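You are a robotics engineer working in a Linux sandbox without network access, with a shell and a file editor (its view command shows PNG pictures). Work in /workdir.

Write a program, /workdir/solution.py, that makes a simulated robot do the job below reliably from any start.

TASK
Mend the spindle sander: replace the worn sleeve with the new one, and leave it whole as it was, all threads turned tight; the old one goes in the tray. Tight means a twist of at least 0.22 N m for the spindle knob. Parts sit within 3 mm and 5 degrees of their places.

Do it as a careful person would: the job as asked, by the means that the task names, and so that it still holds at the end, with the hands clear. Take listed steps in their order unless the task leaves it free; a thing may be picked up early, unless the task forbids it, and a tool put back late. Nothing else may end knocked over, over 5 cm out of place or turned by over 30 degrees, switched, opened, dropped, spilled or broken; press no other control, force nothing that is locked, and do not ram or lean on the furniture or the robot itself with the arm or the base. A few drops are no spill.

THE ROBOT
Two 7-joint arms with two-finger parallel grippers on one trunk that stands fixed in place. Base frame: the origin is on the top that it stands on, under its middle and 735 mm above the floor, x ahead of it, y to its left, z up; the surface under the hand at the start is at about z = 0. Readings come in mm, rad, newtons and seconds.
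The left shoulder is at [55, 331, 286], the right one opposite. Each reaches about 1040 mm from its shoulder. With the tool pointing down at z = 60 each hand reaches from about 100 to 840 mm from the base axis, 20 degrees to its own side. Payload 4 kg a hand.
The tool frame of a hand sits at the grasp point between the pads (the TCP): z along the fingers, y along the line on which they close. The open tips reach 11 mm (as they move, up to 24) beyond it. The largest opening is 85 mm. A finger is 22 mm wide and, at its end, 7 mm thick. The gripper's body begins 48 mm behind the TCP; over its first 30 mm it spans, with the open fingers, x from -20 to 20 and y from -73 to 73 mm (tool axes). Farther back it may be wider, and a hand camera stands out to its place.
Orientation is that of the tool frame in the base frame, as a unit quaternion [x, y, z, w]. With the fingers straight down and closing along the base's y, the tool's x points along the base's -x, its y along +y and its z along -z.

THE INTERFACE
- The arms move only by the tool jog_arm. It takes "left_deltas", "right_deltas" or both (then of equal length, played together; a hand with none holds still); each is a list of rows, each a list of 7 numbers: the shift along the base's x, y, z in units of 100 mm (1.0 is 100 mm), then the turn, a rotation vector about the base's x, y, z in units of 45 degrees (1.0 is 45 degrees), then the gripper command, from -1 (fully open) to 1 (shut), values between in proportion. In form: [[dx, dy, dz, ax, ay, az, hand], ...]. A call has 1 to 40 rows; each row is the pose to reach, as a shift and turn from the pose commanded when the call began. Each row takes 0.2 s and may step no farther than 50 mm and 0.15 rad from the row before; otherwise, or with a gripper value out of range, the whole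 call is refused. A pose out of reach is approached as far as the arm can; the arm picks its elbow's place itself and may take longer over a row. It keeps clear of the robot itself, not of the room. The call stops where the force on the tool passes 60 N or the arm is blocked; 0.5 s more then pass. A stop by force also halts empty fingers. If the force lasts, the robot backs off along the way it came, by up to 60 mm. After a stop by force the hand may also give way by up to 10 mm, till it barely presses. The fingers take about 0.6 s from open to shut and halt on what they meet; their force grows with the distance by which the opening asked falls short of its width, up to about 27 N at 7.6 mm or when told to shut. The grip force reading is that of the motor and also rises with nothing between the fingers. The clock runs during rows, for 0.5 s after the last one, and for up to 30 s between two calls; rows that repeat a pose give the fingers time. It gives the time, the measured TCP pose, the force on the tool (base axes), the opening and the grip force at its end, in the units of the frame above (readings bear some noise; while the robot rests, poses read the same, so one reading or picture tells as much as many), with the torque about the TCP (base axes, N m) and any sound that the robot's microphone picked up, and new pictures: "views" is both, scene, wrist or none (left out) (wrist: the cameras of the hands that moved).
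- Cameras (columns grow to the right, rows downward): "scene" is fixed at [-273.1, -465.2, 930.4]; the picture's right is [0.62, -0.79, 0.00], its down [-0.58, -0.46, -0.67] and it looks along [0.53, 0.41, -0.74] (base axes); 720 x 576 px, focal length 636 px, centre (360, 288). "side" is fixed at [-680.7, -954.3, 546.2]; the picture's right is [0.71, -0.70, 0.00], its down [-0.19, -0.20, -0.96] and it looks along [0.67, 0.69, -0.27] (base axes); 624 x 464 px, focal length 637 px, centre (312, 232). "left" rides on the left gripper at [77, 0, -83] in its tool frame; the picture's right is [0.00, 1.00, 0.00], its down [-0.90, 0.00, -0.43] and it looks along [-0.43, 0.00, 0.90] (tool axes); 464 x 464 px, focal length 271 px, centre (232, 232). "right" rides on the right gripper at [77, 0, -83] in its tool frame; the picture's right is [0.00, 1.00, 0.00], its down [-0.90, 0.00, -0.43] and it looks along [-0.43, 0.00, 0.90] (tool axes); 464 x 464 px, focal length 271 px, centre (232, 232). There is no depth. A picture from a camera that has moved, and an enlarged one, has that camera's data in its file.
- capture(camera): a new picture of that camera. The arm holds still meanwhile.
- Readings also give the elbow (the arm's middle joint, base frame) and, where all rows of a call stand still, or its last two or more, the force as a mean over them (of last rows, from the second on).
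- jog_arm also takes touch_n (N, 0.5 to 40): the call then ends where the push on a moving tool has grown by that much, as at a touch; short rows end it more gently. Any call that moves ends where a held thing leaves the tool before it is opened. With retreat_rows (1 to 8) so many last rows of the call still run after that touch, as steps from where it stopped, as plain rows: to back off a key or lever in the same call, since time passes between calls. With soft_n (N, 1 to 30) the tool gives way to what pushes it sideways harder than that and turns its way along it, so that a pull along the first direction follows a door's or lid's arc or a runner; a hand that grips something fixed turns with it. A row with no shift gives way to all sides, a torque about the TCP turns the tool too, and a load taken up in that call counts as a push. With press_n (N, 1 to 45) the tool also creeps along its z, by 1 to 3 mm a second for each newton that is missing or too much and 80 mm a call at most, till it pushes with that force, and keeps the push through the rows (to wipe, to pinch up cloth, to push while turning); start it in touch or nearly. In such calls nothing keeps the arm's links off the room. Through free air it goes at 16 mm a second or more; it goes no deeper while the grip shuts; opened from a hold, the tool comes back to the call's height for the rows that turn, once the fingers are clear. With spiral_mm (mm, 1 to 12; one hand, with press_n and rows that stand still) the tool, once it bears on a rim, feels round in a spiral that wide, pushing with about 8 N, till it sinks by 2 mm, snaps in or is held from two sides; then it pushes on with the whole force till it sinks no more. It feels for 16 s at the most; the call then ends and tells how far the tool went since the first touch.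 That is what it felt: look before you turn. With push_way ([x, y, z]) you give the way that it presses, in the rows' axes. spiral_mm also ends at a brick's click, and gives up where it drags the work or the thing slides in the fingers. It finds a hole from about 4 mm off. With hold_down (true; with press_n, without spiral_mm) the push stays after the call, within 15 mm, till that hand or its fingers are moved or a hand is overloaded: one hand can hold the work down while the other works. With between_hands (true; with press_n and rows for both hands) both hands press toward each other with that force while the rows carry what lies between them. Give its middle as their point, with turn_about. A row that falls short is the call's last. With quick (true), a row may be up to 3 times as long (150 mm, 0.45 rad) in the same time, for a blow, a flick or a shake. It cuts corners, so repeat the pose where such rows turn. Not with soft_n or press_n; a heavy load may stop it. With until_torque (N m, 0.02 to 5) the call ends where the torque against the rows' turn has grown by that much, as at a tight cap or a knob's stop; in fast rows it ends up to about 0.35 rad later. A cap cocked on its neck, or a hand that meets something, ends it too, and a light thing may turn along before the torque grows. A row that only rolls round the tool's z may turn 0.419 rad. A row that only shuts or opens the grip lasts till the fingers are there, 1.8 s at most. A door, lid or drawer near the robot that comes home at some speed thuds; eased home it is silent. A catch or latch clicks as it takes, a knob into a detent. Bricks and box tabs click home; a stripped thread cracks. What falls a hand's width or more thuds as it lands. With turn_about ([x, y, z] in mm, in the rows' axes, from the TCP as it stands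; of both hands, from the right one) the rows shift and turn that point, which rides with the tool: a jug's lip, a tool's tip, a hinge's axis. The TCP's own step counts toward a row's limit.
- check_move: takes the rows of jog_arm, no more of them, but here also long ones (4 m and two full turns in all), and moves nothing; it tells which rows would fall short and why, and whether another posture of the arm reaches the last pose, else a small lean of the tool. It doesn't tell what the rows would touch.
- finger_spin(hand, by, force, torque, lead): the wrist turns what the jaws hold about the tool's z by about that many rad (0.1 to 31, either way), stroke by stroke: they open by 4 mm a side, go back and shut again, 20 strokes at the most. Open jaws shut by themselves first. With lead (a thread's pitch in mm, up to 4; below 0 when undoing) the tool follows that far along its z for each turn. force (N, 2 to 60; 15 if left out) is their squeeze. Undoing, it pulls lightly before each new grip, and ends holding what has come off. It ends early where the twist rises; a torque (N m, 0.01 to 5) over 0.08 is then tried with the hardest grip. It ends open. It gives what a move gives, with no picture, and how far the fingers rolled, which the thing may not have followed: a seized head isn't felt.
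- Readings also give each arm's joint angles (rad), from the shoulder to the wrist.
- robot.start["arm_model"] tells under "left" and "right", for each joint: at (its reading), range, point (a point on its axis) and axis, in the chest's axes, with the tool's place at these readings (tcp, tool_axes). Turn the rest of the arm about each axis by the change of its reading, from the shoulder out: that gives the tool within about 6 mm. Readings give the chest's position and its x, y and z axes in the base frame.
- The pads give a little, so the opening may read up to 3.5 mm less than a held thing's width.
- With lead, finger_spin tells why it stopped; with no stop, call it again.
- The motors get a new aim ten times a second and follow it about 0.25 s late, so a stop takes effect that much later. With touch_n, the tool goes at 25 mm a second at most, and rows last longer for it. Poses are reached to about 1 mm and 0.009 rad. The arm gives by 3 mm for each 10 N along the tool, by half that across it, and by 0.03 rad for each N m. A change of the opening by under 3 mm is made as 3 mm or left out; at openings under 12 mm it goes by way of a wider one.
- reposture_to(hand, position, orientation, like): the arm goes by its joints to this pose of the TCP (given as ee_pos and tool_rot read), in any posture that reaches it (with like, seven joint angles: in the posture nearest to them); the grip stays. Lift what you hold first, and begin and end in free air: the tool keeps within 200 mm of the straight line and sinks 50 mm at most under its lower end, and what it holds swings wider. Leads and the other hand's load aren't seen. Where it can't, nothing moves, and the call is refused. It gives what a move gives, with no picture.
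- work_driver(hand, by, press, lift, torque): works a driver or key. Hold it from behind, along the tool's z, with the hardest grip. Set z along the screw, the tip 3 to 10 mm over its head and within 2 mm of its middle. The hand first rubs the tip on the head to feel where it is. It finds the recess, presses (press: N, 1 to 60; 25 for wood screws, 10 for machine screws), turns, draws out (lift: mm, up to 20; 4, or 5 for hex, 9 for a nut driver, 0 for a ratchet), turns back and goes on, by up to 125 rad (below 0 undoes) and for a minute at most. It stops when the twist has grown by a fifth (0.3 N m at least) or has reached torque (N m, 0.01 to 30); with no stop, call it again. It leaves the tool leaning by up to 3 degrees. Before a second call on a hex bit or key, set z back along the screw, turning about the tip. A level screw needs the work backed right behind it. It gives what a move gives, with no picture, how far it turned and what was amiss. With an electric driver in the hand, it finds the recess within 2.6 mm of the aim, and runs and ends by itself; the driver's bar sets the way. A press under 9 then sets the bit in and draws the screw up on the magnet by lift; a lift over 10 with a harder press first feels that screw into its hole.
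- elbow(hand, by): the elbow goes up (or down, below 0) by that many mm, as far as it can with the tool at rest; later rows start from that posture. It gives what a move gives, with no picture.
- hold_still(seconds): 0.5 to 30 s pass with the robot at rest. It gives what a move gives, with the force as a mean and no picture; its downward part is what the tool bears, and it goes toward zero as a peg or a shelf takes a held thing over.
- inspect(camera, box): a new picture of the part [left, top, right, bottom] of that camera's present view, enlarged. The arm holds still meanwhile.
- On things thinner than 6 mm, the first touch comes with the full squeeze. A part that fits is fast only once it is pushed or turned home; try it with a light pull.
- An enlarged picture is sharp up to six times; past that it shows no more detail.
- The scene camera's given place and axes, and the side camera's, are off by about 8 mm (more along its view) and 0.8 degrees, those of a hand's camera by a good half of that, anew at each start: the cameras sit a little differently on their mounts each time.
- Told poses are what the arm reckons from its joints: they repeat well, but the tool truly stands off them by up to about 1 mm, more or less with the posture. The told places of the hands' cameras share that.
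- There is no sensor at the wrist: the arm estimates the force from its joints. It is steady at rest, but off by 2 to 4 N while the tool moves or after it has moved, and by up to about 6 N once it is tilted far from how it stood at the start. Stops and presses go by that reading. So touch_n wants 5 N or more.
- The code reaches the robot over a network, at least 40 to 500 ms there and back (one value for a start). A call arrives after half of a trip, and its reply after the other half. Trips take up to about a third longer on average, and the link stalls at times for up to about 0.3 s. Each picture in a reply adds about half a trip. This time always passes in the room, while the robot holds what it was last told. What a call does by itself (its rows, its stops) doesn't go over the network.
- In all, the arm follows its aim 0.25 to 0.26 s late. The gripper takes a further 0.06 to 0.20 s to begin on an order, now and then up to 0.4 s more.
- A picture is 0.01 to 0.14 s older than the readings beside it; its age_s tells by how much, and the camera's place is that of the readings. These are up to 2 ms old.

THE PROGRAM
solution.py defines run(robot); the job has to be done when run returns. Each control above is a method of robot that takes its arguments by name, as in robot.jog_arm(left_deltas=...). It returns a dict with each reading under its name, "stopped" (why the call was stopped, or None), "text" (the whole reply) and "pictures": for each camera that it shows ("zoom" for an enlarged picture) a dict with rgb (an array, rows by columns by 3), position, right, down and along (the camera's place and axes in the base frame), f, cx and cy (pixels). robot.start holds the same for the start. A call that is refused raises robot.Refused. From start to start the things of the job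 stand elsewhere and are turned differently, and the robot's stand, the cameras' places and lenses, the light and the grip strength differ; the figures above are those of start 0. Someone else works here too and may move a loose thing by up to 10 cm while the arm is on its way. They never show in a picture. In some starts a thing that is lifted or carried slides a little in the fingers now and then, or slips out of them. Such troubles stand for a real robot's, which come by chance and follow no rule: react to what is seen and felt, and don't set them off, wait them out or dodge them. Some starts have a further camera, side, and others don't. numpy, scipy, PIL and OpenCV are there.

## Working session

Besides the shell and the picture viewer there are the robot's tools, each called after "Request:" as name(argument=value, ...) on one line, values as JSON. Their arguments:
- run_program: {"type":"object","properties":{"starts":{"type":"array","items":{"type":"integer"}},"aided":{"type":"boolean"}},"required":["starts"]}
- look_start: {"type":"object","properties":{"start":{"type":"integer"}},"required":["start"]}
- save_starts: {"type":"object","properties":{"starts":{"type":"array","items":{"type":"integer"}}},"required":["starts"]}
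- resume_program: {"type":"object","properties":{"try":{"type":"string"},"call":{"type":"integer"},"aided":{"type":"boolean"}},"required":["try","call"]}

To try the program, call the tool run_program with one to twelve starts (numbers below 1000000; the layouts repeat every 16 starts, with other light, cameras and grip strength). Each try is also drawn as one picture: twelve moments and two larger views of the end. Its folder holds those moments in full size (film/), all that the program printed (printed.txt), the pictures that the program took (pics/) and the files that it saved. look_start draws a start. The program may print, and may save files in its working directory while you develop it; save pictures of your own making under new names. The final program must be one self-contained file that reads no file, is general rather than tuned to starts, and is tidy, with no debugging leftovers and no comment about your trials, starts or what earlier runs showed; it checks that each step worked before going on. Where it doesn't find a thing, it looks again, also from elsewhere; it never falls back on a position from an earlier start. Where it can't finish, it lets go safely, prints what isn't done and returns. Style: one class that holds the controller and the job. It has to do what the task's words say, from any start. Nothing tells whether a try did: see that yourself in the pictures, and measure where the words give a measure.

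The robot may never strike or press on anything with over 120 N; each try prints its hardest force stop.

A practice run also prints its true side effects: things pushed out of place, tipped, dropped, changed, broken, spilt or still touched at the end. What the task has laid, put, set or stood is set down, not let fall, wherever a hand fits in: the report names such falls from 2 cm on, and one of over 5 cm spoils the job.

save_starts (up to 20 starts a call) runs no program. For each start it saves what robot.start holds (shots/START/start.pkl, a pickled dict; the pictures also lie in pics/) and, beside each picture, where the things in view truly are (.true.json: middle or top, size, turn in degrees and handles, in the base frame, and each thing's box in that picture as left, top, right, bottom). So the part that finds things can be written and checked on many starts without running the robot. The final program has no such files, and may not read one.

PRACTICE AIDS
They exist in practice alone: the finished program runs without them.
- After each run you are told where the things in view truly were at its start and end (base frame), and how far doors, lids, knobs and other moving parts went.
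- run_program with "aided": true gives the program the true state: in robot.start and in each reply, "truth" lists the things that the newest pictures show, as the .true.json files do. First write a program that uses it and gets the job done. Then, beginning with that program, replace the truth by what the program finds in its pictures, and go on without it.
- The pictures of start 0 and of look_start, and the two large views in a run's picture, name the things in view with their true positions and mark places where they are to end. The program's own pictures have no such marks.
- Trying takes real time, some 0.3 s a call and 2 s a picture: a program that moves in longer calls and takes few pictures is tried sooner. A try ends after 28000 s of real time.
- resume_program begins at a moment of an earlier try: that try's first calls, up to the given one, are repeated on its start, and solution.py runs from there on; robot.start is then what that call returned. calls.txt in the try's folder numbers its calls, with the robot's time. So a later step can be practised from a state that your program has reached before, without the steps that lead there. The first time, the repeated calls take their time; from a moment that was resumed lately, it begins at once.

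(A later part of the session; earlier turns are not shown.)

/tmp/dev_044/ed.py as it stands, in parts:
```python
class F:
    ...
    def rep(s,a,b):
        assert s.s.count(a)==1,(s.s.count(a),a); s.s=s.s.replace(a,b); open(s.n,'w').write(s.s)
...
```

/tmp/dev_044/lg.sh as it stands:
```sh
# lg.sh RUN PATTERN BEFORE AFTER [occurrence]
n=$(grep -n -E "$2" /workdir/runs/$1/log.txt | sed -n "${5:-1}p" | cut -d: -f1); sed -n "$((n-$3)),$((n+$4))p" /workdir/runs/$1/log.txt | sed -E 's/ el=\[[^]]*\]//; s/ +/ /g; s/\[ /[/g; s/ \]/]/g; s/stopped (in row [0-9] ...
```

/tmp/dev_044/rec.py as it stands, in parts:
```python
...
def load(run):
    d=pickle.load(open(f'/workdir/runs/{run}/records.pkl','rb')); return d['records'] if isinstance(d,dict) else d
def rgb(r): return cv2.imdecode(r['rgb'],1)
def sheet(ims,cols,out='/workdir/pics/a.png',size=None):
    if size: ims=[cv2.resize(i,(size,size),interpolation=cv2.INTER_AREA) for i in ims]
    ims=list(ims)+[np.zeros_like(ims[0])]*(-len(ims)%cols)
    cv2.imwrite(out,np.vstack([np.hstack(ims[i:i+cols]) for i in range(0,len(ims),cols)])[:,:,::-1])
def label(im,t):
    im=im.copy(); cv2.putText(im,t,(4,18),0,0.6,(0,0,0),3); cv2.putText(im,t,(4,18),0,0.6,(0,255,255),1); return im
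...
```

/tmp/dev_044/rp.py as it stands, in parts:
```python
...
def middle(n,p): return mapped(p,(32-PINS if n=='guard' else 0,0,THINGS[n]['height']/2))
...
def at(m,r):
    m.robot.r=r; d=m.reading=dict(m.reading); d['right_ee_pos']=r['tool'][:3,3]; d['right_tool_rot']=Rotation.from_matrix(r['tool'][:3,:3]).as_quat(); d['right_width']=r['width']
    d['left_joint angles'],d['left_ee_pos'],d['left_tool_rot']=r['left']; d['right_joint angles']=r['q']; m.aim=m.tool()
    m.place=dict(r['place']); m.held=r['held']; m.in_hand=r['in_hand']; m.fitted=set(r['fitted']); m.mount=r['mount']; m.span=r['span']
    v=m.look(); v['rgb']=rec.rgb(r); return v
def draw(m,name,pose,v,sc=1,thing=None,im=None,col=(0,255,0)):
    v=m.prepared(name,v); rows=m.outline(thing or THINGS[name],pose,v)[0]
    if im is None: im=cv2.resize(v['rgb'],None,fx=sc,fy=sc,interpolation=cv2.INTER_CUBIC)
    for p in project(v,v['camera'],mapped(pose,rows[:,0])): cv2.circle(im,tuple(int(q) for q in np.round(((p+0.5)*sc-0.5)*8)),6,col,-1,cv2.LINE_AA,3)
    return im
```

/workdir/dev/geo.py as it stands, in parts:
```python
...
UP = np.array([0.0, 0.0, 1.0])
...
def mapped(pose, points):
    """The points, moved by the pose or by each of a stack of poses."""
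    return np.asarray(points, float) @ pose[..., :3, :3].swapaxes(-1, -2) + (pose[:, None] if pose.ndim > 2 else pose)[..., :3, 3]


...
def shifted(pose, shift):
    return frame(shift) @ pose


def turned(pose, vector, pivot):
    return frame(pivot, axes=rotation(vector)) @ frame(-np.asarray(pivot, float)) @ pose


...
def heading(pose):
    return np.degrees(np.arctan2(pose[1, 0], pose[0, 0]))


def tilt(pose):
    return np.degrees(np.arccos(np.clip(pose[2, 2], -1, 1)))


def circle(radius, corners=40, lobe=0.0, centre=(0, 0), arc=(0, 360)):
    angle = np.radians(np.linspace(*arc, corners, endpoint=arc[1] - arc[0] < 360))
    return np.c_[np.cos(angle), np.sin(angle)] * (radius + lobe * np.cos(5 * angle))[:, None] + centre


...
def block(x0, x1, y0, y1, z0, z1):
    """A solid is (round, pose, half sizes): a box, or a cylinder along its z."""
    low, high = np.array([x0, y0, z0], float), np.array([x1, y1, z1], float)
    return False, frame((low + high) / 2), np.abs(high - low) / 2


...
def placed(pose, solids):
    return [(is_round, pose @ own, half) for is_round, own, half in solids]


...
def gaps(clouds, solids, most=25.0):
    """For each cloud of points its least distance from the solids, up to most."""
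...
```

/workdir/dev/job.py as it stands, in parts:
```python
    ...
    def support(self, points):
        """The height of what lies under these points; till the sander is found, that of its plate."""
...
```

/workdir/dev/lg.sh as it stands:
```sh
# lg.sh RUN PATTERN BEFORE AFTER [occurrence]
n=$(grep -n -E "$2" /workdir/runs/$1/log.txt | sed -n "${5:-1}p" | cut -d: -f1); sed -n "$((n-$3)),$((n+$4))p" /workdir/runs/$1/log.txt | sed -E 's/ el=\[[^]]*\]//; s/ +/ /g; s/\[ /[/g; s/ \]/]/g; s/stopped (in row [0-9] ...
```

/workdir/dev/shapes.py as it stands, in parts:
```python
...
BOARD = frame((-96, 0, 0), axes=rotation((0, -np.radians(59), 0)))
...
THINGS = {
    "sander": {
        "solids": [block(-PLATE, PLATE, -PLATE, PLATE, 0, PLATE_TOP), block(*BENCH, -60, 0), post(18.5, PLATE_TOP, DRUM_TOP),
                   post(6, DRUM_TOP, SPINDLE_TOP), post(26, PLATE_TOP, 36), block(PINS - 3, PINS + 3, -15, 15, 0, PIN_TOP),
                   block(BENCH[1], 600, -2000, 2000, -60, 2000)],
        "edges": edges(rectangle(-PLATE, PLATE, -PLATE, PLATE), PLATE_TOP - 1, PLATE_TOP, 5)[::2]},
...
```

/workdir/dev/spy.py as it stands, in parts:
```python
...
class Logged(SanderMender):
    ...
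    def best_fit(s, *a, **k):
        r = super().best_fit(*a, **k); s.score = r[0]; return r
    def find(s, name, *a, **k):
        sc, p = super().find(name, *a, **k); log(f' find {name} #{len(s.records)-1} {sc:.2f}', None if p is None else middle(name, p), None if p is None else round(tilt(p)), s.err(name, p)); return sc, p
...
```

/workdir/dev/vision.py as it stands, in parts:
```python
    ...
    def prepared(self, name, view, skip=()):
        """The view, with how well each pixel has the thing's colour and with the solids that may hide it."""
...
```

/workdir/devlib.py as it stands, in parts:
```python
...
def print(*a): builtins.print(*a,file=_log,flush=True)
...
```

```bash
cd /workdir; cat dev/spy.py dev/rp.py dev/rec.py; cat dev/ed.py
```

```text
import pickle, traceback, sys, time
np.set_printoptions(precision=1, suppress=True, linewidth=200)
_log = open('log.txt', 'w')
def log(*a): print(*a, file=_log, flush=True)
NAMES = {'spindle guard': 'guard', 'spindle knob': 'knob', 'brass collar': 'collar', 'drum washer': 'washer', 'worn sleeve': 'worn sleeve',
         'new sleeve': 'new sleeve', 'tray': 'tray', 'leaflet': 'leaflet'}
class Spy:
    """Logs the robot's calls."""
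    def __init__(s, robot):
        s.r = robot; s.start = robot.start; s.Refused = robot.Refused; s.truth = {}; s.n = 0; s.last = None; s.prev = s.start; s.cpu = time.process_time()
    def __getattr__(s, k):
        f = getattr(s.r, k)
        def g(**kw):
            t1 = time.process_time()
            try: r = f(**kw)
            except s.Refused as e: log('REFUSED', k, e); raise
            s.n += 1; note = ''
            if k == 'reposture_to':
                h = kw['hand']; dq = np.abs(np.subtract(r[h + '_joint angles'], s.prev[h + '_joint angles'])).max(); dt = r['time'] - s.prev['time']
                note = f"dq={dq:.2f} dt={dt:.1f} cpu={t1 - s.cpu:.1f} off={np.abs(np.subtract(r[h + '_joint angles'], kw['like'])).max():.2f}"
            if 'right_ee_pos' in r: s.prev = r; s.cpu = time.process_time()
            if k == 'capture':
                s.truth = {NAMES[t['name']]: t for t in r.get('truth') or [] if t['name'] in NAMES}; s.last = r['pictures'].get('right')
            if 'right_ee_pos' in r:
                h = 'left' if 'left_deltas' in kw or kw.get('hand') == 'left' else 'right'
                R = Rotation.from_quat(r[h + '_tool_rot']).as_matrix()
                extra = [l.replace("the force on the tool changed by as much as was asked; the commanded pose now lies on the row's line, as far along as the tool got", "TOUCH")[:150]
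                         for l in r['text'].split('\n') if not l.startswith(('left_', 'right_', 'time', 'chest', 'hardest', 'stops so', 'head pan')) and 'joints allow' not in l and k != 'elbow']
                log(f"  {s.n} {k[:3]}{len(kw.get(h+'_deltas', []))}{'L'*(h=='left')} t={r['time']:.0f} p={np.array(r[h+'_ee_pos'])} y={heading(R@DOWN):.0f} l={np.degrees(np.arccos(-R[2,2]*.9999999)):.0f} F={np.round(r[h+'_wrist_force']).astype(int)} w={r[h+'_width']} el={np.round(r[h+'_elbow']).astype(int)} q7={r[h+'_joint angles'][6]:.1f}", note, *extra)
            return r
        return g
def middle(n, p): return mapped(p, (32 - PINS if n == 'guard' else 0, 0, THINGS[n]['height'] / 2))
class Logged(SanderMender):
    records = None
    def err(s, n, p):
        t = s.robot.truth.get(n)
        return '' if not t or p is None else f"err={middle(n, p) - t['centre']} tilt {tilt(p):.0f}/{t['tilt']}"
    def look(s):
        v = super().look(); c = s.robot.last; f = sys._getframe(1)
        s.records.append(dict(tag=f.f_code.co_name + ' ' + str(f.f_locals.get('name', '')), n=s.robot.n, tool=s.tool(), width=s.reading['right_width'], rgb=cv2.imencode('.png', c['rgb'])[1], f=c['f'], cx=c['cx'], cy=c['cy'],
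                              held=s.held, in_hand=s.in_hand, span=s.span, place=dict(s.place), fitted=set(s.fitted), truth=s.robot.truth, mount=s.mount, q=s.reading['right_joint angles'],
                              left=(s.reading['left_joint angles'], s.reading['left_ee_pos'], s.reading['left_tool_rot'])))
        return v
    def best_fit(s, *a, **k):
        r = super().best_fit(*a, **k); s.score = r[0]; return r
    def find(s, name, *a, **k):
        sc, p = super().find(name, *a, **k); log(f' find {name} #{len(s.records)-1} {sc:.2f}', None if p is None else middle(name, p), None if p is None else round(tilt(p)), s.err(name, p)); return sc, p
    def examine(s, name, p):
        r = super().examine(name, p); log(' EXAMINE', name, r, f'{s.score:.2f}', *([middle(name, s.place[name]), round(tilt(s.place[name])), name in s.fitted, s.err(name, s.place[name])] if r else [])); return r
    def confirm(s, name, *a):
        r = super().confirm(name, *a); log(f' {"confirm" if r < 4 else "MOVED"} {name} #{len(s.records)-1} {s.score:.2f} off={r:.1f}', s.err(name, s.place.get(name))); return r
    def gauge(s):
        b = s.in_hand; super().gauge(); n = s.held
        log(f' {"gauge" if b is s.in_hand else "SLID"} {n} #{len(s.records)-1} {s.score:.2f}', *([] if b is s.in_hand else [middle(n, s.in_hand) - middle(n, b), np.degrees(turn_between(b, s.in_hand))]), s.err(n, s.tool() @ s.in_hand))
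    def place_sander(s, p):
        super().place_sander(p); log(' sander', p[:2, 3], f'{heading(p):.1f}', s.mount[:3, 3])
    def feel_axis(s):
        super().feel_axis(); log(' axis', s.place['sander'][:2, 3])
    def lower_onto(s, *a, **k):
        r = super().lower_onto(*a, **k); log(f' {"short" if abs(r) < 2.5 else "SHORT"} {s.held} {r:.1f}'); return r
    def travel(s, goals, *a, **k):
        r = super().travel(goals, *a, **k)
        if r is None: log(' NOGOAL of', len(goals))
        return r
    def route(s, *a):
        t = time.process_time(); r = super().route(*a); t = time.process_time() - t
        if r is None or len(r) > 4 or t > 2: log(' ROUTE', r and len(r), f'{t:.1f}s')
        return r
def traced(name):
    f = getattr(Logged, name)
    def g(s, *a, **k):
        log(name.upper(), *[x for x in a if isinstance(x, str)])
        try: return f(s, *a, **k)
        except (InterruptedError, RuntimeError) as e: log('INTERRUPTED in', name, e); raise
    setattr(Logged, name, g)
for _n in ('take', 'set_aside', 'put_in_tray', 'fit', 'screw_on', 'unscrew', 'run_down', 'back_off', 'survey', 'stand_up', 'give_up', 'push_out'): traced(_n)
def run(robot):
    m = Logged(Spy(robot)); m.records = []
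    try: m.run(); log('END')
    except Exception as e: log(traceback.format_exc()); log('CRASH', repr(e))
    pickle.dump(dict(records=m.records, start={k: v for k, v in robot.start.items() if k != 'truth'}), open('records.pkl', 'wb'))
"""Replay of recorded pictures through the perception code."""
import sys,pickle,time,rec,collections
exec(''.join(open(f'/workdir/dev/{n}.py').read() for n in('geo','shapes','consts','motion','vision','job')))
np.set_printoptions(precision=2,suppress=True,linewidth=200)
def middle(n,p): return mapped(p,(32-PINS if n=='guard' else 0,0,THINGS[n]['height']/2))
class Rob:
    def __init__(s,start): s.start=start
    def capture(s,camera): return dict(pictures=dict(right=dict(rgb=rec.rgb(s.r),f=s.r['f'],cx=s.r['cx'],cy=s.r['cy'])))
def load(run):
    d=pickle.load(open(f'/workdir/runs/{run}/records.pkl','rb')); return SanderMender(Rob(d['start'])),d['records']
def at(m,r):
    m.robot.r=r; d=m.reading=dict(m.reading); d['right_ee_pos']=r['tool'][:3,3]; d['right_tool_rot']=Rotation.from_matrix(r['tool'][:3,:3]).as_quat(); d['right_width']=r['width']
    d['left_joint angles'],d['left_ee_pos'],d['left_tool_rot']=r['left']; d['right_joint angles']=r['q']; m.aim=m.tool()
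    m.place=dict(r['place']); m.held=r['held']; m.in_hand=r['in_hand']; m.fitted=set(r['fitted']); m.mount=r['mount']; m.span=r['span']
    v=m.look(); v['rgb']=rec.rgb(r); return v
def draw(m,name,pose,v,sc=1,thing=None,im=None,col=(0,255,0)):
    v=m.prepared(name,v); rows=m.outline(thing or THINGS[name],pose,v)[0]
    if im is None: im=cv2.resize(v['rgb'],None,fx=sc,fy=sc,interpolation=cv2.INTER_CUBIC)
    for p in project(v,v['camera'],mapped(pose,rows[:,0])): cv2.circle(im,tuple(int(q) for q in np.round(((p+0.5)*sc-0.5)*8)),6,col,-1,cv2.LINE_AA,3)
    return im
import pickle,sys,cv2,numpy as np
def load(run):
    d=pickle.load(open(f'/workdir/runs/{run}/records.pkl','rb')); return d['records'] if isinstance(d,dict) else d
def rgb(r): return cv2.imdecode(r['rgb'],1)
def sheet(ims,cols,out='/workdir/pics/a.png',size=None):
    if size: ims=[cv2.resize(i,(size,size),interpolation=cv2.INTER_AREA) for i in ims]
    ims=list(ims)+[np.zeros_like(ims[0])]*(-len(ims)%cols)
    cv2.imwrite(out,np.vstack([np.hstack(ims[i:i+cols]) for i in range(0,len(ims),cols)])[:,:,::-1])
def label(im,t):
    im=im.copy(); cv2.putText(im,t,(4,18),0,0.6,(0,0,0),3); cv2.putText(im,t,(4,18),0,0.6,(0,255,255),1); return im
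if __name__=='__main__':
    R=load(sys.argv[1]); a,b=int(sys.argv[2]),int(sys.argv[3]); print(len(R))
    sheet([label(rgb(r),f"{i} {r['tag']}") for i,r in list(enumerate(R))[a:b]],int(sys.argv[4]),size=int(sys.argv[5]))
class F:
    def __init__(s,n): s.n='/workdir/dev/'+n+'.py'; s.s=open(s.n).read()
    def rep(s,a,b):
        assert s.s.count(a)==1,(s.s.count(a),a); s.s=s.s.replace(a,b); open(s.n,'w').write(s.s)
    def fn(s,name,text):
        """Replaces a method."""
        import re
        m=re.search(r'(    @staticmethod\n)?    def '+name+r'\(.*?(?=\n    def |\n    @static|\n    # ---|\n\ndef |\Z)',s.s,re.S); assert m,name
        s.s=s.s[:m.start()]+text.strip('\n')+'\n'*bool(text.strip())+s.s[m.end()+(not text.strip()):]; open(s.n,'w').write(s.s)
```

```bash
cd /workdir; sh dev/lg.sh 046_start60 "DROP knob" 2 30; echo; sh dev/lg.sh 046_start65 "DROP guard" 12 60 | grep -v "^ [0-9]* rep"
```

```text
 100 rep0 p=[119.4 78.4 191.5] y=7 l=0 F=[1 2 1] w=37.9 q7=1.8 
 101 rep0 p=[119.8 80.4 169.4] y=13 l=0 F=[-1 2 0] w=37.9 q7=1.9 
 DROP knob [-60.3 -58.6 138.2]
 102 jog5 p=[120.2 81. 156.6] y=13 l=0 F=[-1 2 3] w=46.8 q7=1.9 heard: thud
INTERRUPTED in set_aside dropped on purpose
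BACK_OFF
 103 jog2 p=[120.1 81.1 156.7] y=13 l=0 F=[-1 2 3] w=58.0 q7=1.9 
 104 jog4 p=[120.4 80.7 202.] y=13 l=0 F=[-1 2 0] w=58.0 q7=1.9 
TAKE knob
 find knob #17 0.48 [207.7 -121.9 16.4] 54 err=[-28.3 -307.9 -34.6] tilt 54/90
 106 rep0 p=[225. -122.5 173.3] y=0 l=0 F=[-1 5 2] w=58.0 q7=2.3 
 find knob #18 0.45 [209.8 -122.3 19.8] 90 err=[-26.2 -308.3 -31.2] tilt 90/90
 108 rep0 p=[214.9 -135.5 172.5] y=-60 l=0 F=[-1 4 1] w=58.0 q7=1.2 
 find knob #19 0.54 [210.1 -129.6 19.8] 90 err=[-25.9 -315.6 -31.2] tilt 90/90
 EXAMINE knob True 0.56 [210.1 -129.6 19.8] 90 False err=[-25.9 -315.6 -31.2] tilt 90/90
 NOGOAL of 140
 NOGOAL of 140
PUSH_OUT knob
 NOGOAL of 2400
TAKE guard
 110 rep0 p=[153.7 -147.9 187.1] y=-47 l=0 F=[1 3 1] w=58.0 q7=1.2 
 111 rep0 p=[225.8 -25.7 213.5] y=-34 l=1 F=[0 1 1] w=58.0 q7=1.5 
 112 rep0 p=[294.2 83.7 212.7] y=-20 l=1 F=[0 2 0] w=58.0 q7=1.7 
 113 rep0 p=[358.4 173.9 186.8] y=-7 l=0 F=[0 1 2] w=58.0 q7=2.0 
 114 jog2 p=[358.4 173.8 187.] y=-7 l=0 F=[-1 0 2] w=68.7 q7=2.0 
 confirm guard #20 0.71 off=0.4 err=[0.4 1. -0.5] tilt 0/0
 116 jog2 p=[357.7 174.2 186.9] y=-7 l=0 F=[0 0 2] w=68.7 q7=2.0 
 117 jog14 p=[359. 174.4 117.4] y=-6 l=0 F=[-2 3 2] w=68.7 q7=2.0 
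 confirm guard #21 0.86 off=0.2 err=[0.4 0.9 -0.5] tilt 0/0
 119 jog2 p=[359.2 174.3 118.2] y=-6 l=0 F=[0 3 2] w=50.0 q7=2.0 
 gauge guard #22 0.75 err=[0.4 -0.1 -0.5] tilt 0/0
 121 jog3 p=[358.4 174.9 143.1] y=-6 l=0 F=[-1 2 -1] w=50.0 q7=2.0 
SET_ASIDE guard

 117 jog2 p=[34.2 140.5 186.6] y=-7 l=0 F=[0 0 1] w=68.8 q7=1.4 
 confirm guard #20 0.70 off=0.8 err=[-0.1 0.3 -0.5] tilt 0/0
 119 jog2 p=[33.6 139.8 187.4] y=-6 l=0 F=[1 0 1] w=68.8 q7=1.4 
 120 jog14 p=[33.9 141.1 118.2] y=-6 l=0 F=[0 0 1] w=68.8 q7=1.4 
 confirm guard #21 0.82 off=0.3 err=[0.1 0.2 -0.5] tilt 0/0
 122 jog2 p=[34.1 141. 118.5] y=-6 l=0 F=[0 -1 1] w=50.0 q7=1.4 
 gauge guard #22 0.76 err=[0.2 -0.4 -0.5] tilt 0/0
 124 jog3 p=[33.9 141.1 143.] y=-6 l=0 F=[0 -1 -1] w=50.0 q7=1.4 
SET_ASIDE guard
 gauge guard #23 0.75 err=[1.1 -0.3 -0.1] tilt 0/0
 ROUTE 5 1.5s
 DROP guard [-145.6 128.4 52.]
 127 jog5 p=[61.8 183.4 177.7] y=-9 l=0 F=[1 0 1] w=58.4 q7=1.4 
INTERRUPTED in set_aside dropped on purpose
BACK_OFF
 128 jog2 p=[61.7 183.3 177.6] y=-9 l=0 F=[1 -1 1] w=69.2 q7=1.4 
 129 jog4 p=[61.3 182.8 223.6] y=-9 l=0 F=[1 -1 1] w=69.2 q7=1.4 
TAKE guard
 find guard #24 0.40 [70.9 149. 68.5] 180 err=[57.9 41. 20.5] tilt 180/69
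 find guard #25 0.37 [61.8 100.5 68.5] 180 err=[48.8 -7.5 20.5] tilt 180/69
 EXAMINE guard False 0.37
 133 jog1 p=[65. 138.1 253.8] y=-60 l=0 F=[1 -1 0] w=69.2 q7=0.5 
 find guard #26 0.29 [47.2 127. 68.5] 180 err=[34.2 19. 20.5] tilt 180/69
 find guard #27 0.42 [36.4 153.5 68.5] 180 err=[23.4 45.5 20.5] tilt 180/69
 find guard #28 0.50 [30. 113.5 68.5] 0 err=[17. 5.5 20.5] tilt 0/69
 find guard #29 0.34 [16.6 110.3 25.] 90 err=[3.6 2.3 -23.] tilt 90/69
 EXAMINE guard False 0.34
 find guard #30 0.37 [33.5 111.1 58.] 90 err=[20.5 3.1 10.] tilt 90/69
 find guard #31 0.42 [31.7 111.2 58.] 90 err=[18.7 3.2 10.] tilt 90/69
 find guard #32 0.40 [13.5 112.7 25.] 90 err=[0.5 4.7 -23.] tilt 90/69
 EXAMINE guard False 0.40
 find guard #33 0.37 [46. 170.1 68.5] 180 err=[33. 62.1 20.5] tilt 180/69
 find guard #34 0.31 [29.3 137.2 68.5] 180 err=[16.3 29.2 20.5] tilt 180/69
 find guard #35 0.41 [267.5 336.2 74.5] 180 err=[254.5 228.2 26.5] tilt 180/69
 find guard #36 0.34 [15.3 94.4 68.5] 180 err=[2.3 -13.6 20.5] tilt 180/69
 EXAMINE guard False 0.34
 find guard #37 0.31 [39.7 125.7 68.5] 180 err=[26.7 17.7 20.5] tilt 180/69
 find guard #38 0.31 [27.9 126.7 68.5] 180 err=[14.9 18.7 20.5] tilt 180/69
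 find guard #39 0.33 [71.3 58.3 25.] 90 err=[58.3 -49.7 -23.] tilt 90/69
 NOGOAL of 2
 find guard #40 0.42 [13.6 137.2 68.5] 180 err=[0.6 29.2 20.5] tilt 180/69
 find guard #41 0.42 [12.5 110.6 25.] 90 err=[-0.5 2.6 -23.] tilt 90/69
 find guard #42 0.38 [15.1 111.9 25.] 90 err=[2.1 3.9 -23.] tilt 90/69
 EXAMINE guard False 0.38
 find guard #43 0.30 [45.3 152.6 68.5] 180 err=[32.3 44.6 20.5] tilt 180/69
 find guard #44 0.34 [6.3 91.3 68.5] 180 err=[-6.7 -16.7 20.5] tilt 180/69
```

```bash
cd /workdir/dev; python3 - <<'E'
import rec
a=rec.load('046_start60'); b=rec.load('046_start65'); c=rec.load('046_start62')
import subprocess
ims=[rec.label(rec.rgb(a[i]),f'60:{i}') for i in (17,18,19)]+[rec.label(rec.rgb(b[i]),f'65:{i}') for i in (24,29,32)]
k=[i for i,r in enumerate(c) if 'examine washer' in r['tag']]
print(k,len(c))
ims+=[rec.label(rec.rgb(c[i]),f'62:{i}') for i in k[2:5]]
rec.sheet(ims,3,size=440)
E
cd /workdir; sh dev/lg.sh 046_start62 "DROP washer" 2 22 2 | grep -v "^ [0-9]* rep"
```

```text
[] 126
 DROP washer [-36.4 49.6 161.2]
 366 jog5 p=[162.6 76.2 184.4] y=154 l=0 F=[-1 -1 -1] w=54.3 q7=-1.8 
INTERRUPTED in fit dropped on purpose
BACK_OFF
 367 jog2 p=[162.5 76.2 184.3] y=154 l=0 F=[-1 -1 -1] w=65.7 q7=-1.8 
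 368 jog4 p=[162.6 75.6 229.5] y=154 l=0 F=[-1 -2 0] w=65.7 q7=-1.8 
TAKE washer
 find washer #104 0.49 [147.8 86.1 36.1] 0 err=[-6.2 3.1 -17.9] tilt 0/62
 find washer #105 0.38 [151. 83.1 36.1] 0 err=[-3. 0.1 -17.9] tilt 0/62
 EXAMINE washer False 0.38
 372 jog10 p=[133. 86.6 241.1] y=180 l=0 F=[-1 -2 0] w=65.7 q7=-1.4 
 find washer #106 0.28 [191.3 51.7 116.2] 0 err=[37.3 -31.3 62.2] tilt 0/62
 find washer #107 0.32 [205.2 -258.4 4.2] 0 err=[51.2 -341.4 -49.9] tilt 0/62
 find washer #108 0.50 [152.1 88.6 36.1] 0 err=[-1.9 5.6 -17.9] tilt 0/62
 find washer #109 0.28 [150.3 85.7 36.1] 0 err=[-3.7 2.7 -17.9] tilt 0/62
 EXAMINE washer False 0.28
 find washer #110 0.55 [147.7 87.2 36.1] 0 err=[-6.3 4.2 -17.9] tilt 0/62
```

View /workdir/pics/a.png

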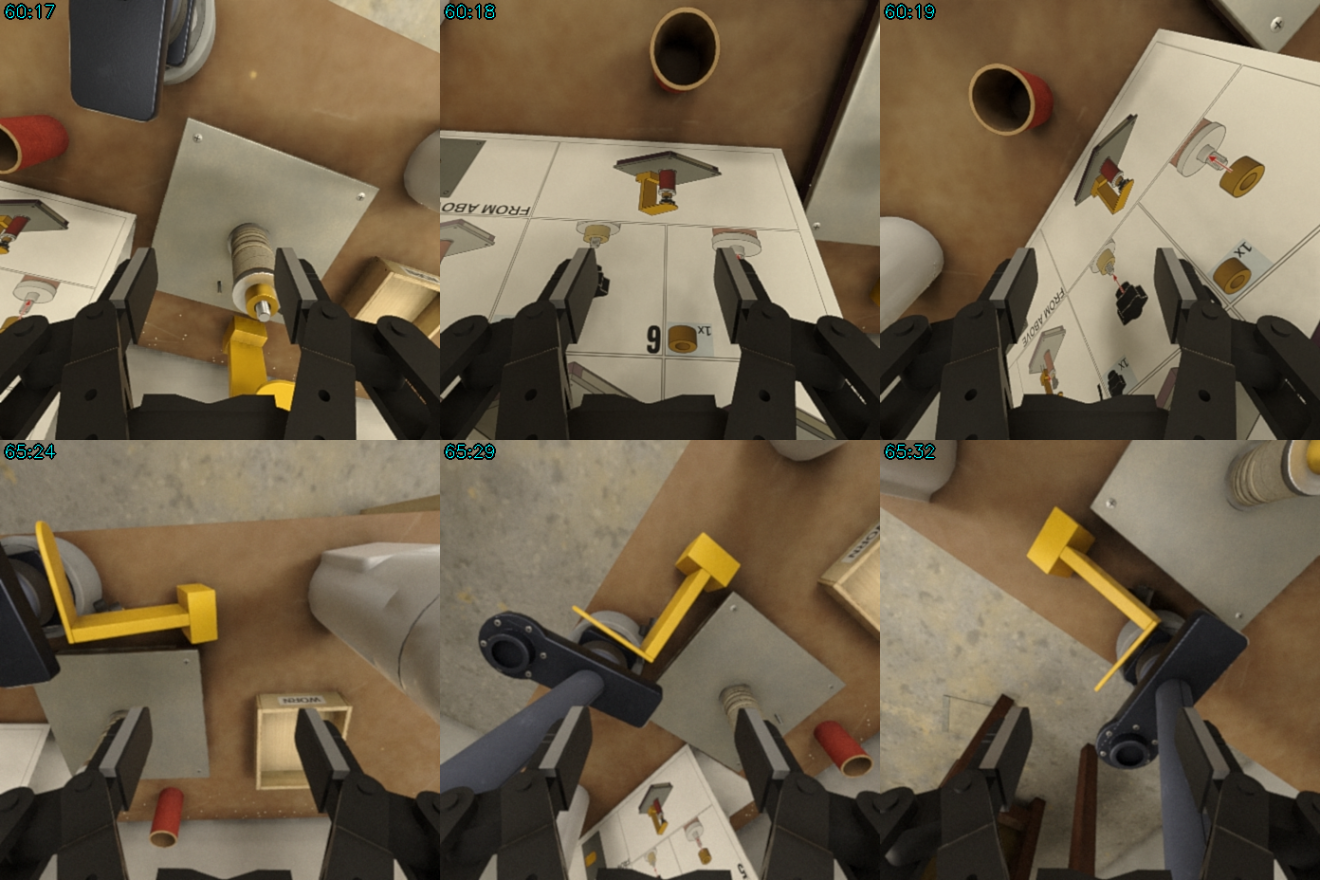

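```bash
cd /workdir; sh dev/lg.sh 046_start61 "REFUSED" 12 30 1; sh dev/lg.sh 046_start62 "REFUSED" 8 10 1; cd dev; export OMP_NUM_THREADS=1 OPENBLAS_NUM_THREADS=1; python3 - <<'E'
from rp import *
m,R=load('046_start60')
vs=[at(m,R[i]) for i in (18,19)]
sc,p=m.find('knob',vs)
print(sc,p[:3,3], m.place.keys(), m.place['leaflet'][:3,3],heading(m.place['leaflet']))
print(gaps(mapped(p, THINGS['knob']["edges"][:, 0])[None], placed(m.place['leaflet'],THINGS['leaflet']['solids'])))
ims=[draw(m,'knob',p,v) for v in vs]
ims=[draw(m,'leaflet',m.place['leaflet'],v,im=im,col=(255,0,255)) for v,im in zip(vs,ims)]
m,R=load('046_start62')
for i in (104,105,108,109): ims.append(at(m,R[i])['rgb'])
rec.sheet(ims,3,size=440)
E
```

```text
 137 rep0 p=[22.5 142.5 85.3] y=-10 l=9 F=[-1 2 1] w=58.3 q7=1.1 
 confirm knob #26 0.66 off=0.7 err=[0.1 0.1 1.2] tilt 55/56
 139 jog2 p=[20.9 142.3 84.1] y=-8 l=9 F=[-2 2 2] w=58.3 q7=1.1 
 140 jog12 p=[30.3 141. 25.6] y=-8 l=9 F=[-1 2 2] w=58.3 q7=1.0 
 confirm knob #27 0.63 off=1.7 err=[-0.5 -0.5 1.2] tilt 55/56
 142 jog2 p=[30.2 141.2 25.9] y=-8 l=9 F=[-1 2 2] w=39.7 q7=1.0 
 gauge knob #28 0.67 err=[-0.3 0.4 1.2] tilt 55/56
 144 jog3 p=[29.8 141. 51.8] y=-8 l=9 F=[-1 3 0] w=39.7 q7=1.1 
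STAND_UP knob
 gauge knob #29 0.75 err=[-0.7 0.2 1.1] tilt 55/56
 146 rep0 p=[29.8 140.6 83.2] y=145 l=9 F=[0 1 0] w=39.7 q7=-2.5 
 147 rep0 p=[79.6 114.2 69.9] y=151 l=27 F=[-2 1 1] w=39.7 q7=-2.5 
REFUSED reposture_to it found no way there; nothing moved
BACK_OFF
 148 jog4 p=[80.2 114.1 115.6] y=151 l=26 F=[0 2 1] w=39.7 q7=-2.5 
TAKE knob
STAND_UP knob
 gauge knob #30 0.89 err=[-0.3 -0.2 1.3] tilt 19/20
 ROUTE 4 3.4s
 150 rep0 p=[-3.8 113.7 163.1] y=143 l=17 F=[-1 1 1] w=39.7 q7=-2.5 
 151 rep0 p=[-53.5 122.2 307.2] y=134 l=35 F=[0 1 1] w=39.7 q7=-2.5 
 152 rep0 p=[46.5 130.8 215.2] y=133 l=37 F=[0 2 1] w=39.7 q7=-2.4 
 153 rep0 p=[135.7 101.8 115.3] y=135 l=45 F=[-1 0 1] w=39.7 q7=-2.4 
REFUSED reposture_to it found no way there; nothing moved
BACK_OFF
 154 jog4 p=[135.1 101.7 160.4] y=135 l=46 F=[-1 2 0] w=39.7 q7=-2.4 
TAKE knob
STAND_UP knob
 gauge knob #31 0.89 err=[0.2 0.1 0.2] tilt 50/54
REFUSED reposture_to it found no way there; nothing moved
BACK_OFF
 156 jog4 p=[135. 101.8 205.6] y=135 l=46 F=[-1 1 0] w=39.7 q7=-2.5 
TAKE knob
STAND_UP knob
 gauge knob #32 0.87 err=[0.1 0.3 0.4] tilt 50/54
 158 rep0 p=[189.7 29.3 249.4] y=125 l=38 F=[-2 1 0] w=39.7 q7=-2.5 
 159 rep0 p=[242.3 -70.5 314.8] y=102 l=38 F=[-2 1 1] w=39.7 q7=-2.6 
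 160 rep0 p=[204.4 19.5 260.2] y=125 l=41 F=[-1 -1 2] w=39.7 q7=-2.6 
 161 rep0 p=[128.3 99.8 205.6] y=150 l=46 F=[-1 1 1] w=39.7 q7=-2.5 
REFUSED reposture_to it found no way there; nothing moved
BACK_OFF
 162 jog4 p=[128.2 99.5 250.4] y=150 l=46 F=[-2 1 0] w=39.7 q7=-2.4 
TAKE knob
 317 jog13 p=[152.4 -148.5 34.5] y=51 l=42 F=[0 -1 1] w=60.1 q7=2.6 
 confirm new sleeve #88 0.67 off=0.6 err=[-0.5 0.4 0.2] tilt 90/90
 319 jog2 p=[152.4 -148.5 34.8] y=51 l=41 F=[-1 -1 1] w=41.6 q7=2.6 
 gauge new sleeve #89 0.67 err=[0.4 0.4 0.2] tilt 90/90
 321 jog3 p=[152.4 -148.4 60.1] y=51 l=41 F=[-2 -1 0] w=41.6 q7=2.6 
STAND_UP new sleeve
 gauge new sleeve #90 0.75 err=[-0.6 0.5 0.5] tilt 90/90
 ROUTE 4 3.2s
REFUSED reposture_to it found no way there; nothing moved
BACK_OFF
 323 jog4 p=[152. -149.1 104.6] y=51 l=41 F=[-1 -2 0] w=41.6 q7=2.6 
TAKE new sleeve
STAND_UP new sleeve
 gauge new sleeve #91 0.67 err=[-0. -0.2 -0.1] tilt 90/90
 325 rep0 p=[151.9 -148.6 164.3] y=-83 l=41 F=[-2 -2 -1] w=41.6 q7=0.2 
 326 rep0 p=[117.3 5.6 163.9] y=-64 l=41 F=[-2 -2 -2] w=41.6 q7=0.2 
 327 rep0 p=[21. 118.3 164.2] y=-52 l=39 F=[-2 -2 -1] w=41.6 q7=0.2 
 328 rep0 p=[21.1 118.5 59.7] y=-46 l=39 F=[-3 -1 -1] w=41.6 q7=0.2 
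 gauge new sleeve #92 0.60 err=[-0.3 0.4 -0.4] tilt 15/165
0.5358908332663833 [ 222.99 -127.79   19.82] dict_keys(['sander', 'worn sleeve', 'washer', 'collar', 'leaflet', 'tray', 'new sleeve', 'guard']) [ 279.19 -219.76    0.  ] -3.081072569026188
[-5.97]
```

View /workdir/pics/a.png

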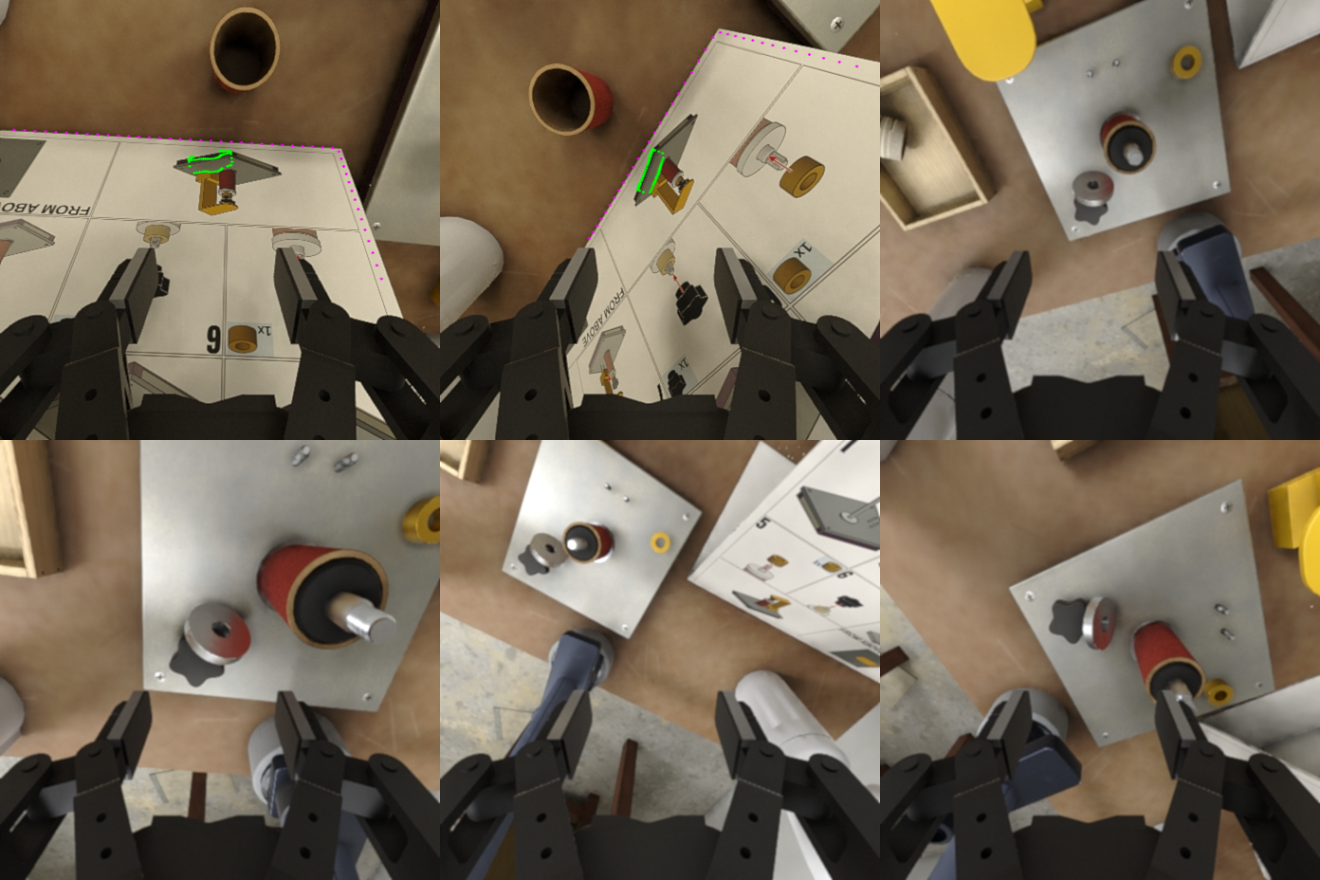

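```bash
cd /workdir/dev; cp -r /workdir/dev /tmp/dev_047 2>/dev/null; export OMP_NUM_THREADS=1 OPENBLAS_NUM_THREADS=1; python3 - <<'E'
from ed import F
s=F('shapes')
s.rep("placed(BOARD, [block(0, 309, -210, 210, -12, 0)])","placed(BOARD, [block(0, 309, -210, 210, -12, 0), block(0, 190, -210, 210, -70, 0)])")
E
cat > l1.py <<'E'
from rp import *
def lean(m,name,views,score,pose,verbose=True):
    thing=THINGS[name]; views=[m.prepared(name,v) for v in views]
    for it in range(3):
        middle_=mapped(pose, thing["edges"][:, 0].mean(0))
        seeds=[pose]
        for size in (0.25,0.5,0.8,1.1):
            for tip in circle(size,12):
                p=turned(pose,(*tip,0),middle_); pts=mapped(p,thing['edges'][:,0])
                seeds.append(shifted(p,UP*(m.support(pts)-pts[:,2]).max()))
        t=time.time(); s2,p2=m.best_fit(name,views,seeds,15,(6,6,5,9,9,9))
        if verbose: print('   ',it,round(s2,2),middle(name,p2),round(tilt(p2)),round(time.time()-t,1))
        if s2<score+0.06: break
        score,pose=s2,p2
    return score,pose
if __name__=='__main__':
  for run,name,pairs in (('046_start65','guard',[(24,25),(28,29),(31,32),(35,36),(41,42)]),('046_start62','washer',[(104,105),(105,109),(108,109),(110,111)]),('046_start60','knob',[(18,19)])):
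    m,R=load(run)
    for pair in pairs:
        vs=[at(m,R[i]) for i in pair]; sc,p=m.find(name,vs); t=R[pair[1]]['truth'].get(name)
        print(name,pair,round(sc,2),middle(name,p),round(tilt(p)),t and (t['centre'],t['tilt']))
        lean(m,name,vs,sc,p)
E
python3 l1.py
```

```text
guard (24, 25) 0.37 [ 17.23 106.73  25.  ] 90 ([13.0, 108.0, 48.0], 69)
    0 0.6 [ 13.7  108.37  47.93] 69 0.9
    1 0.64 [ 13.01 109.02  49.93] 69 1.2
guard (28, 29) 0.34 [ 16.63 110.29  25.  ] 90 ([13.0, 108.0, 48.0], 69)
    0 0.59 [ 13.79 108.34  47.64] 71 1.3
    1 0.61 [ 12.67 108.69  49.1 ] 70 1.4
guard (31, 32) 0.33 [ 12.81 110.8   25.  ] 90 ([13.0, 108.0, 48.0], 69)
    0 0.59 [ 13.27 108.67  47.05] 71 1.3
    1 0.58 [ 13.46 108.71  48.89] 70 1.2
guard (35, 36) 0.28 [13.78 94.85 68.5 ] 180 ([13.0, 108.0, 48.0], 69)
    0 0.49 [44.87 94.35 78.23] 152 0.7
    1 0.47 [43.48 94.5  77.48] 151 0.7
guard (41, 42) 0.38 [ 15.11 111.94  25.  ] 90 ([13.0, 108.0, 48.0], 69)
    0 0.57 [ 13.58 108.58  49.2 ] 68 1.3
    1 0.61 [ 12.94 108.38  47.95] 69 1.3
washer (104, 105) 0.36 [150.37  84.81  36.15] 0 ([154.0, 83.0, 54.0], 62)
    0 0.5 [152.14  84.2   46.16] 30 0.5
    1 0.5 [152.9   83.8   51.57] 44 0.5
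washer (105, 109) 0.25 [150.18  82.45  36.15] 0 ([154.0, 83.0, 54.0], 62)
    0 0.67 [153.71  83.46  52.96] 62 0.6
    1 0.66 [153.81  83.46  53.09] 62 0.6
washer (108, 109) 0.29 [154.76  86.27  36.15] 0 ([154.0, 83.0, 54.0], 62)
    0 0.63 [153.73  83.47  53.52] 62 0.6
    1 0.65 [153.78  83.51  53.45] 62 0.6
washer (110, 111) 0.35 [151.    86.16  36.15] 0 ([154.0, 83.0, 54.0], 62)
    0 0.65 [152.93  84.48  51.54] 61 0.8
    1 0.68 [152.96  84.36  51.07] 63 0.7
knob (18, 19) 0.13 [ 190.72 -109.6    13.  ] 0 ([236.0, 186.0, 51.0], 90)
    0 0.16 [ 191.93 -109.73   12.87] 5 0.6
```

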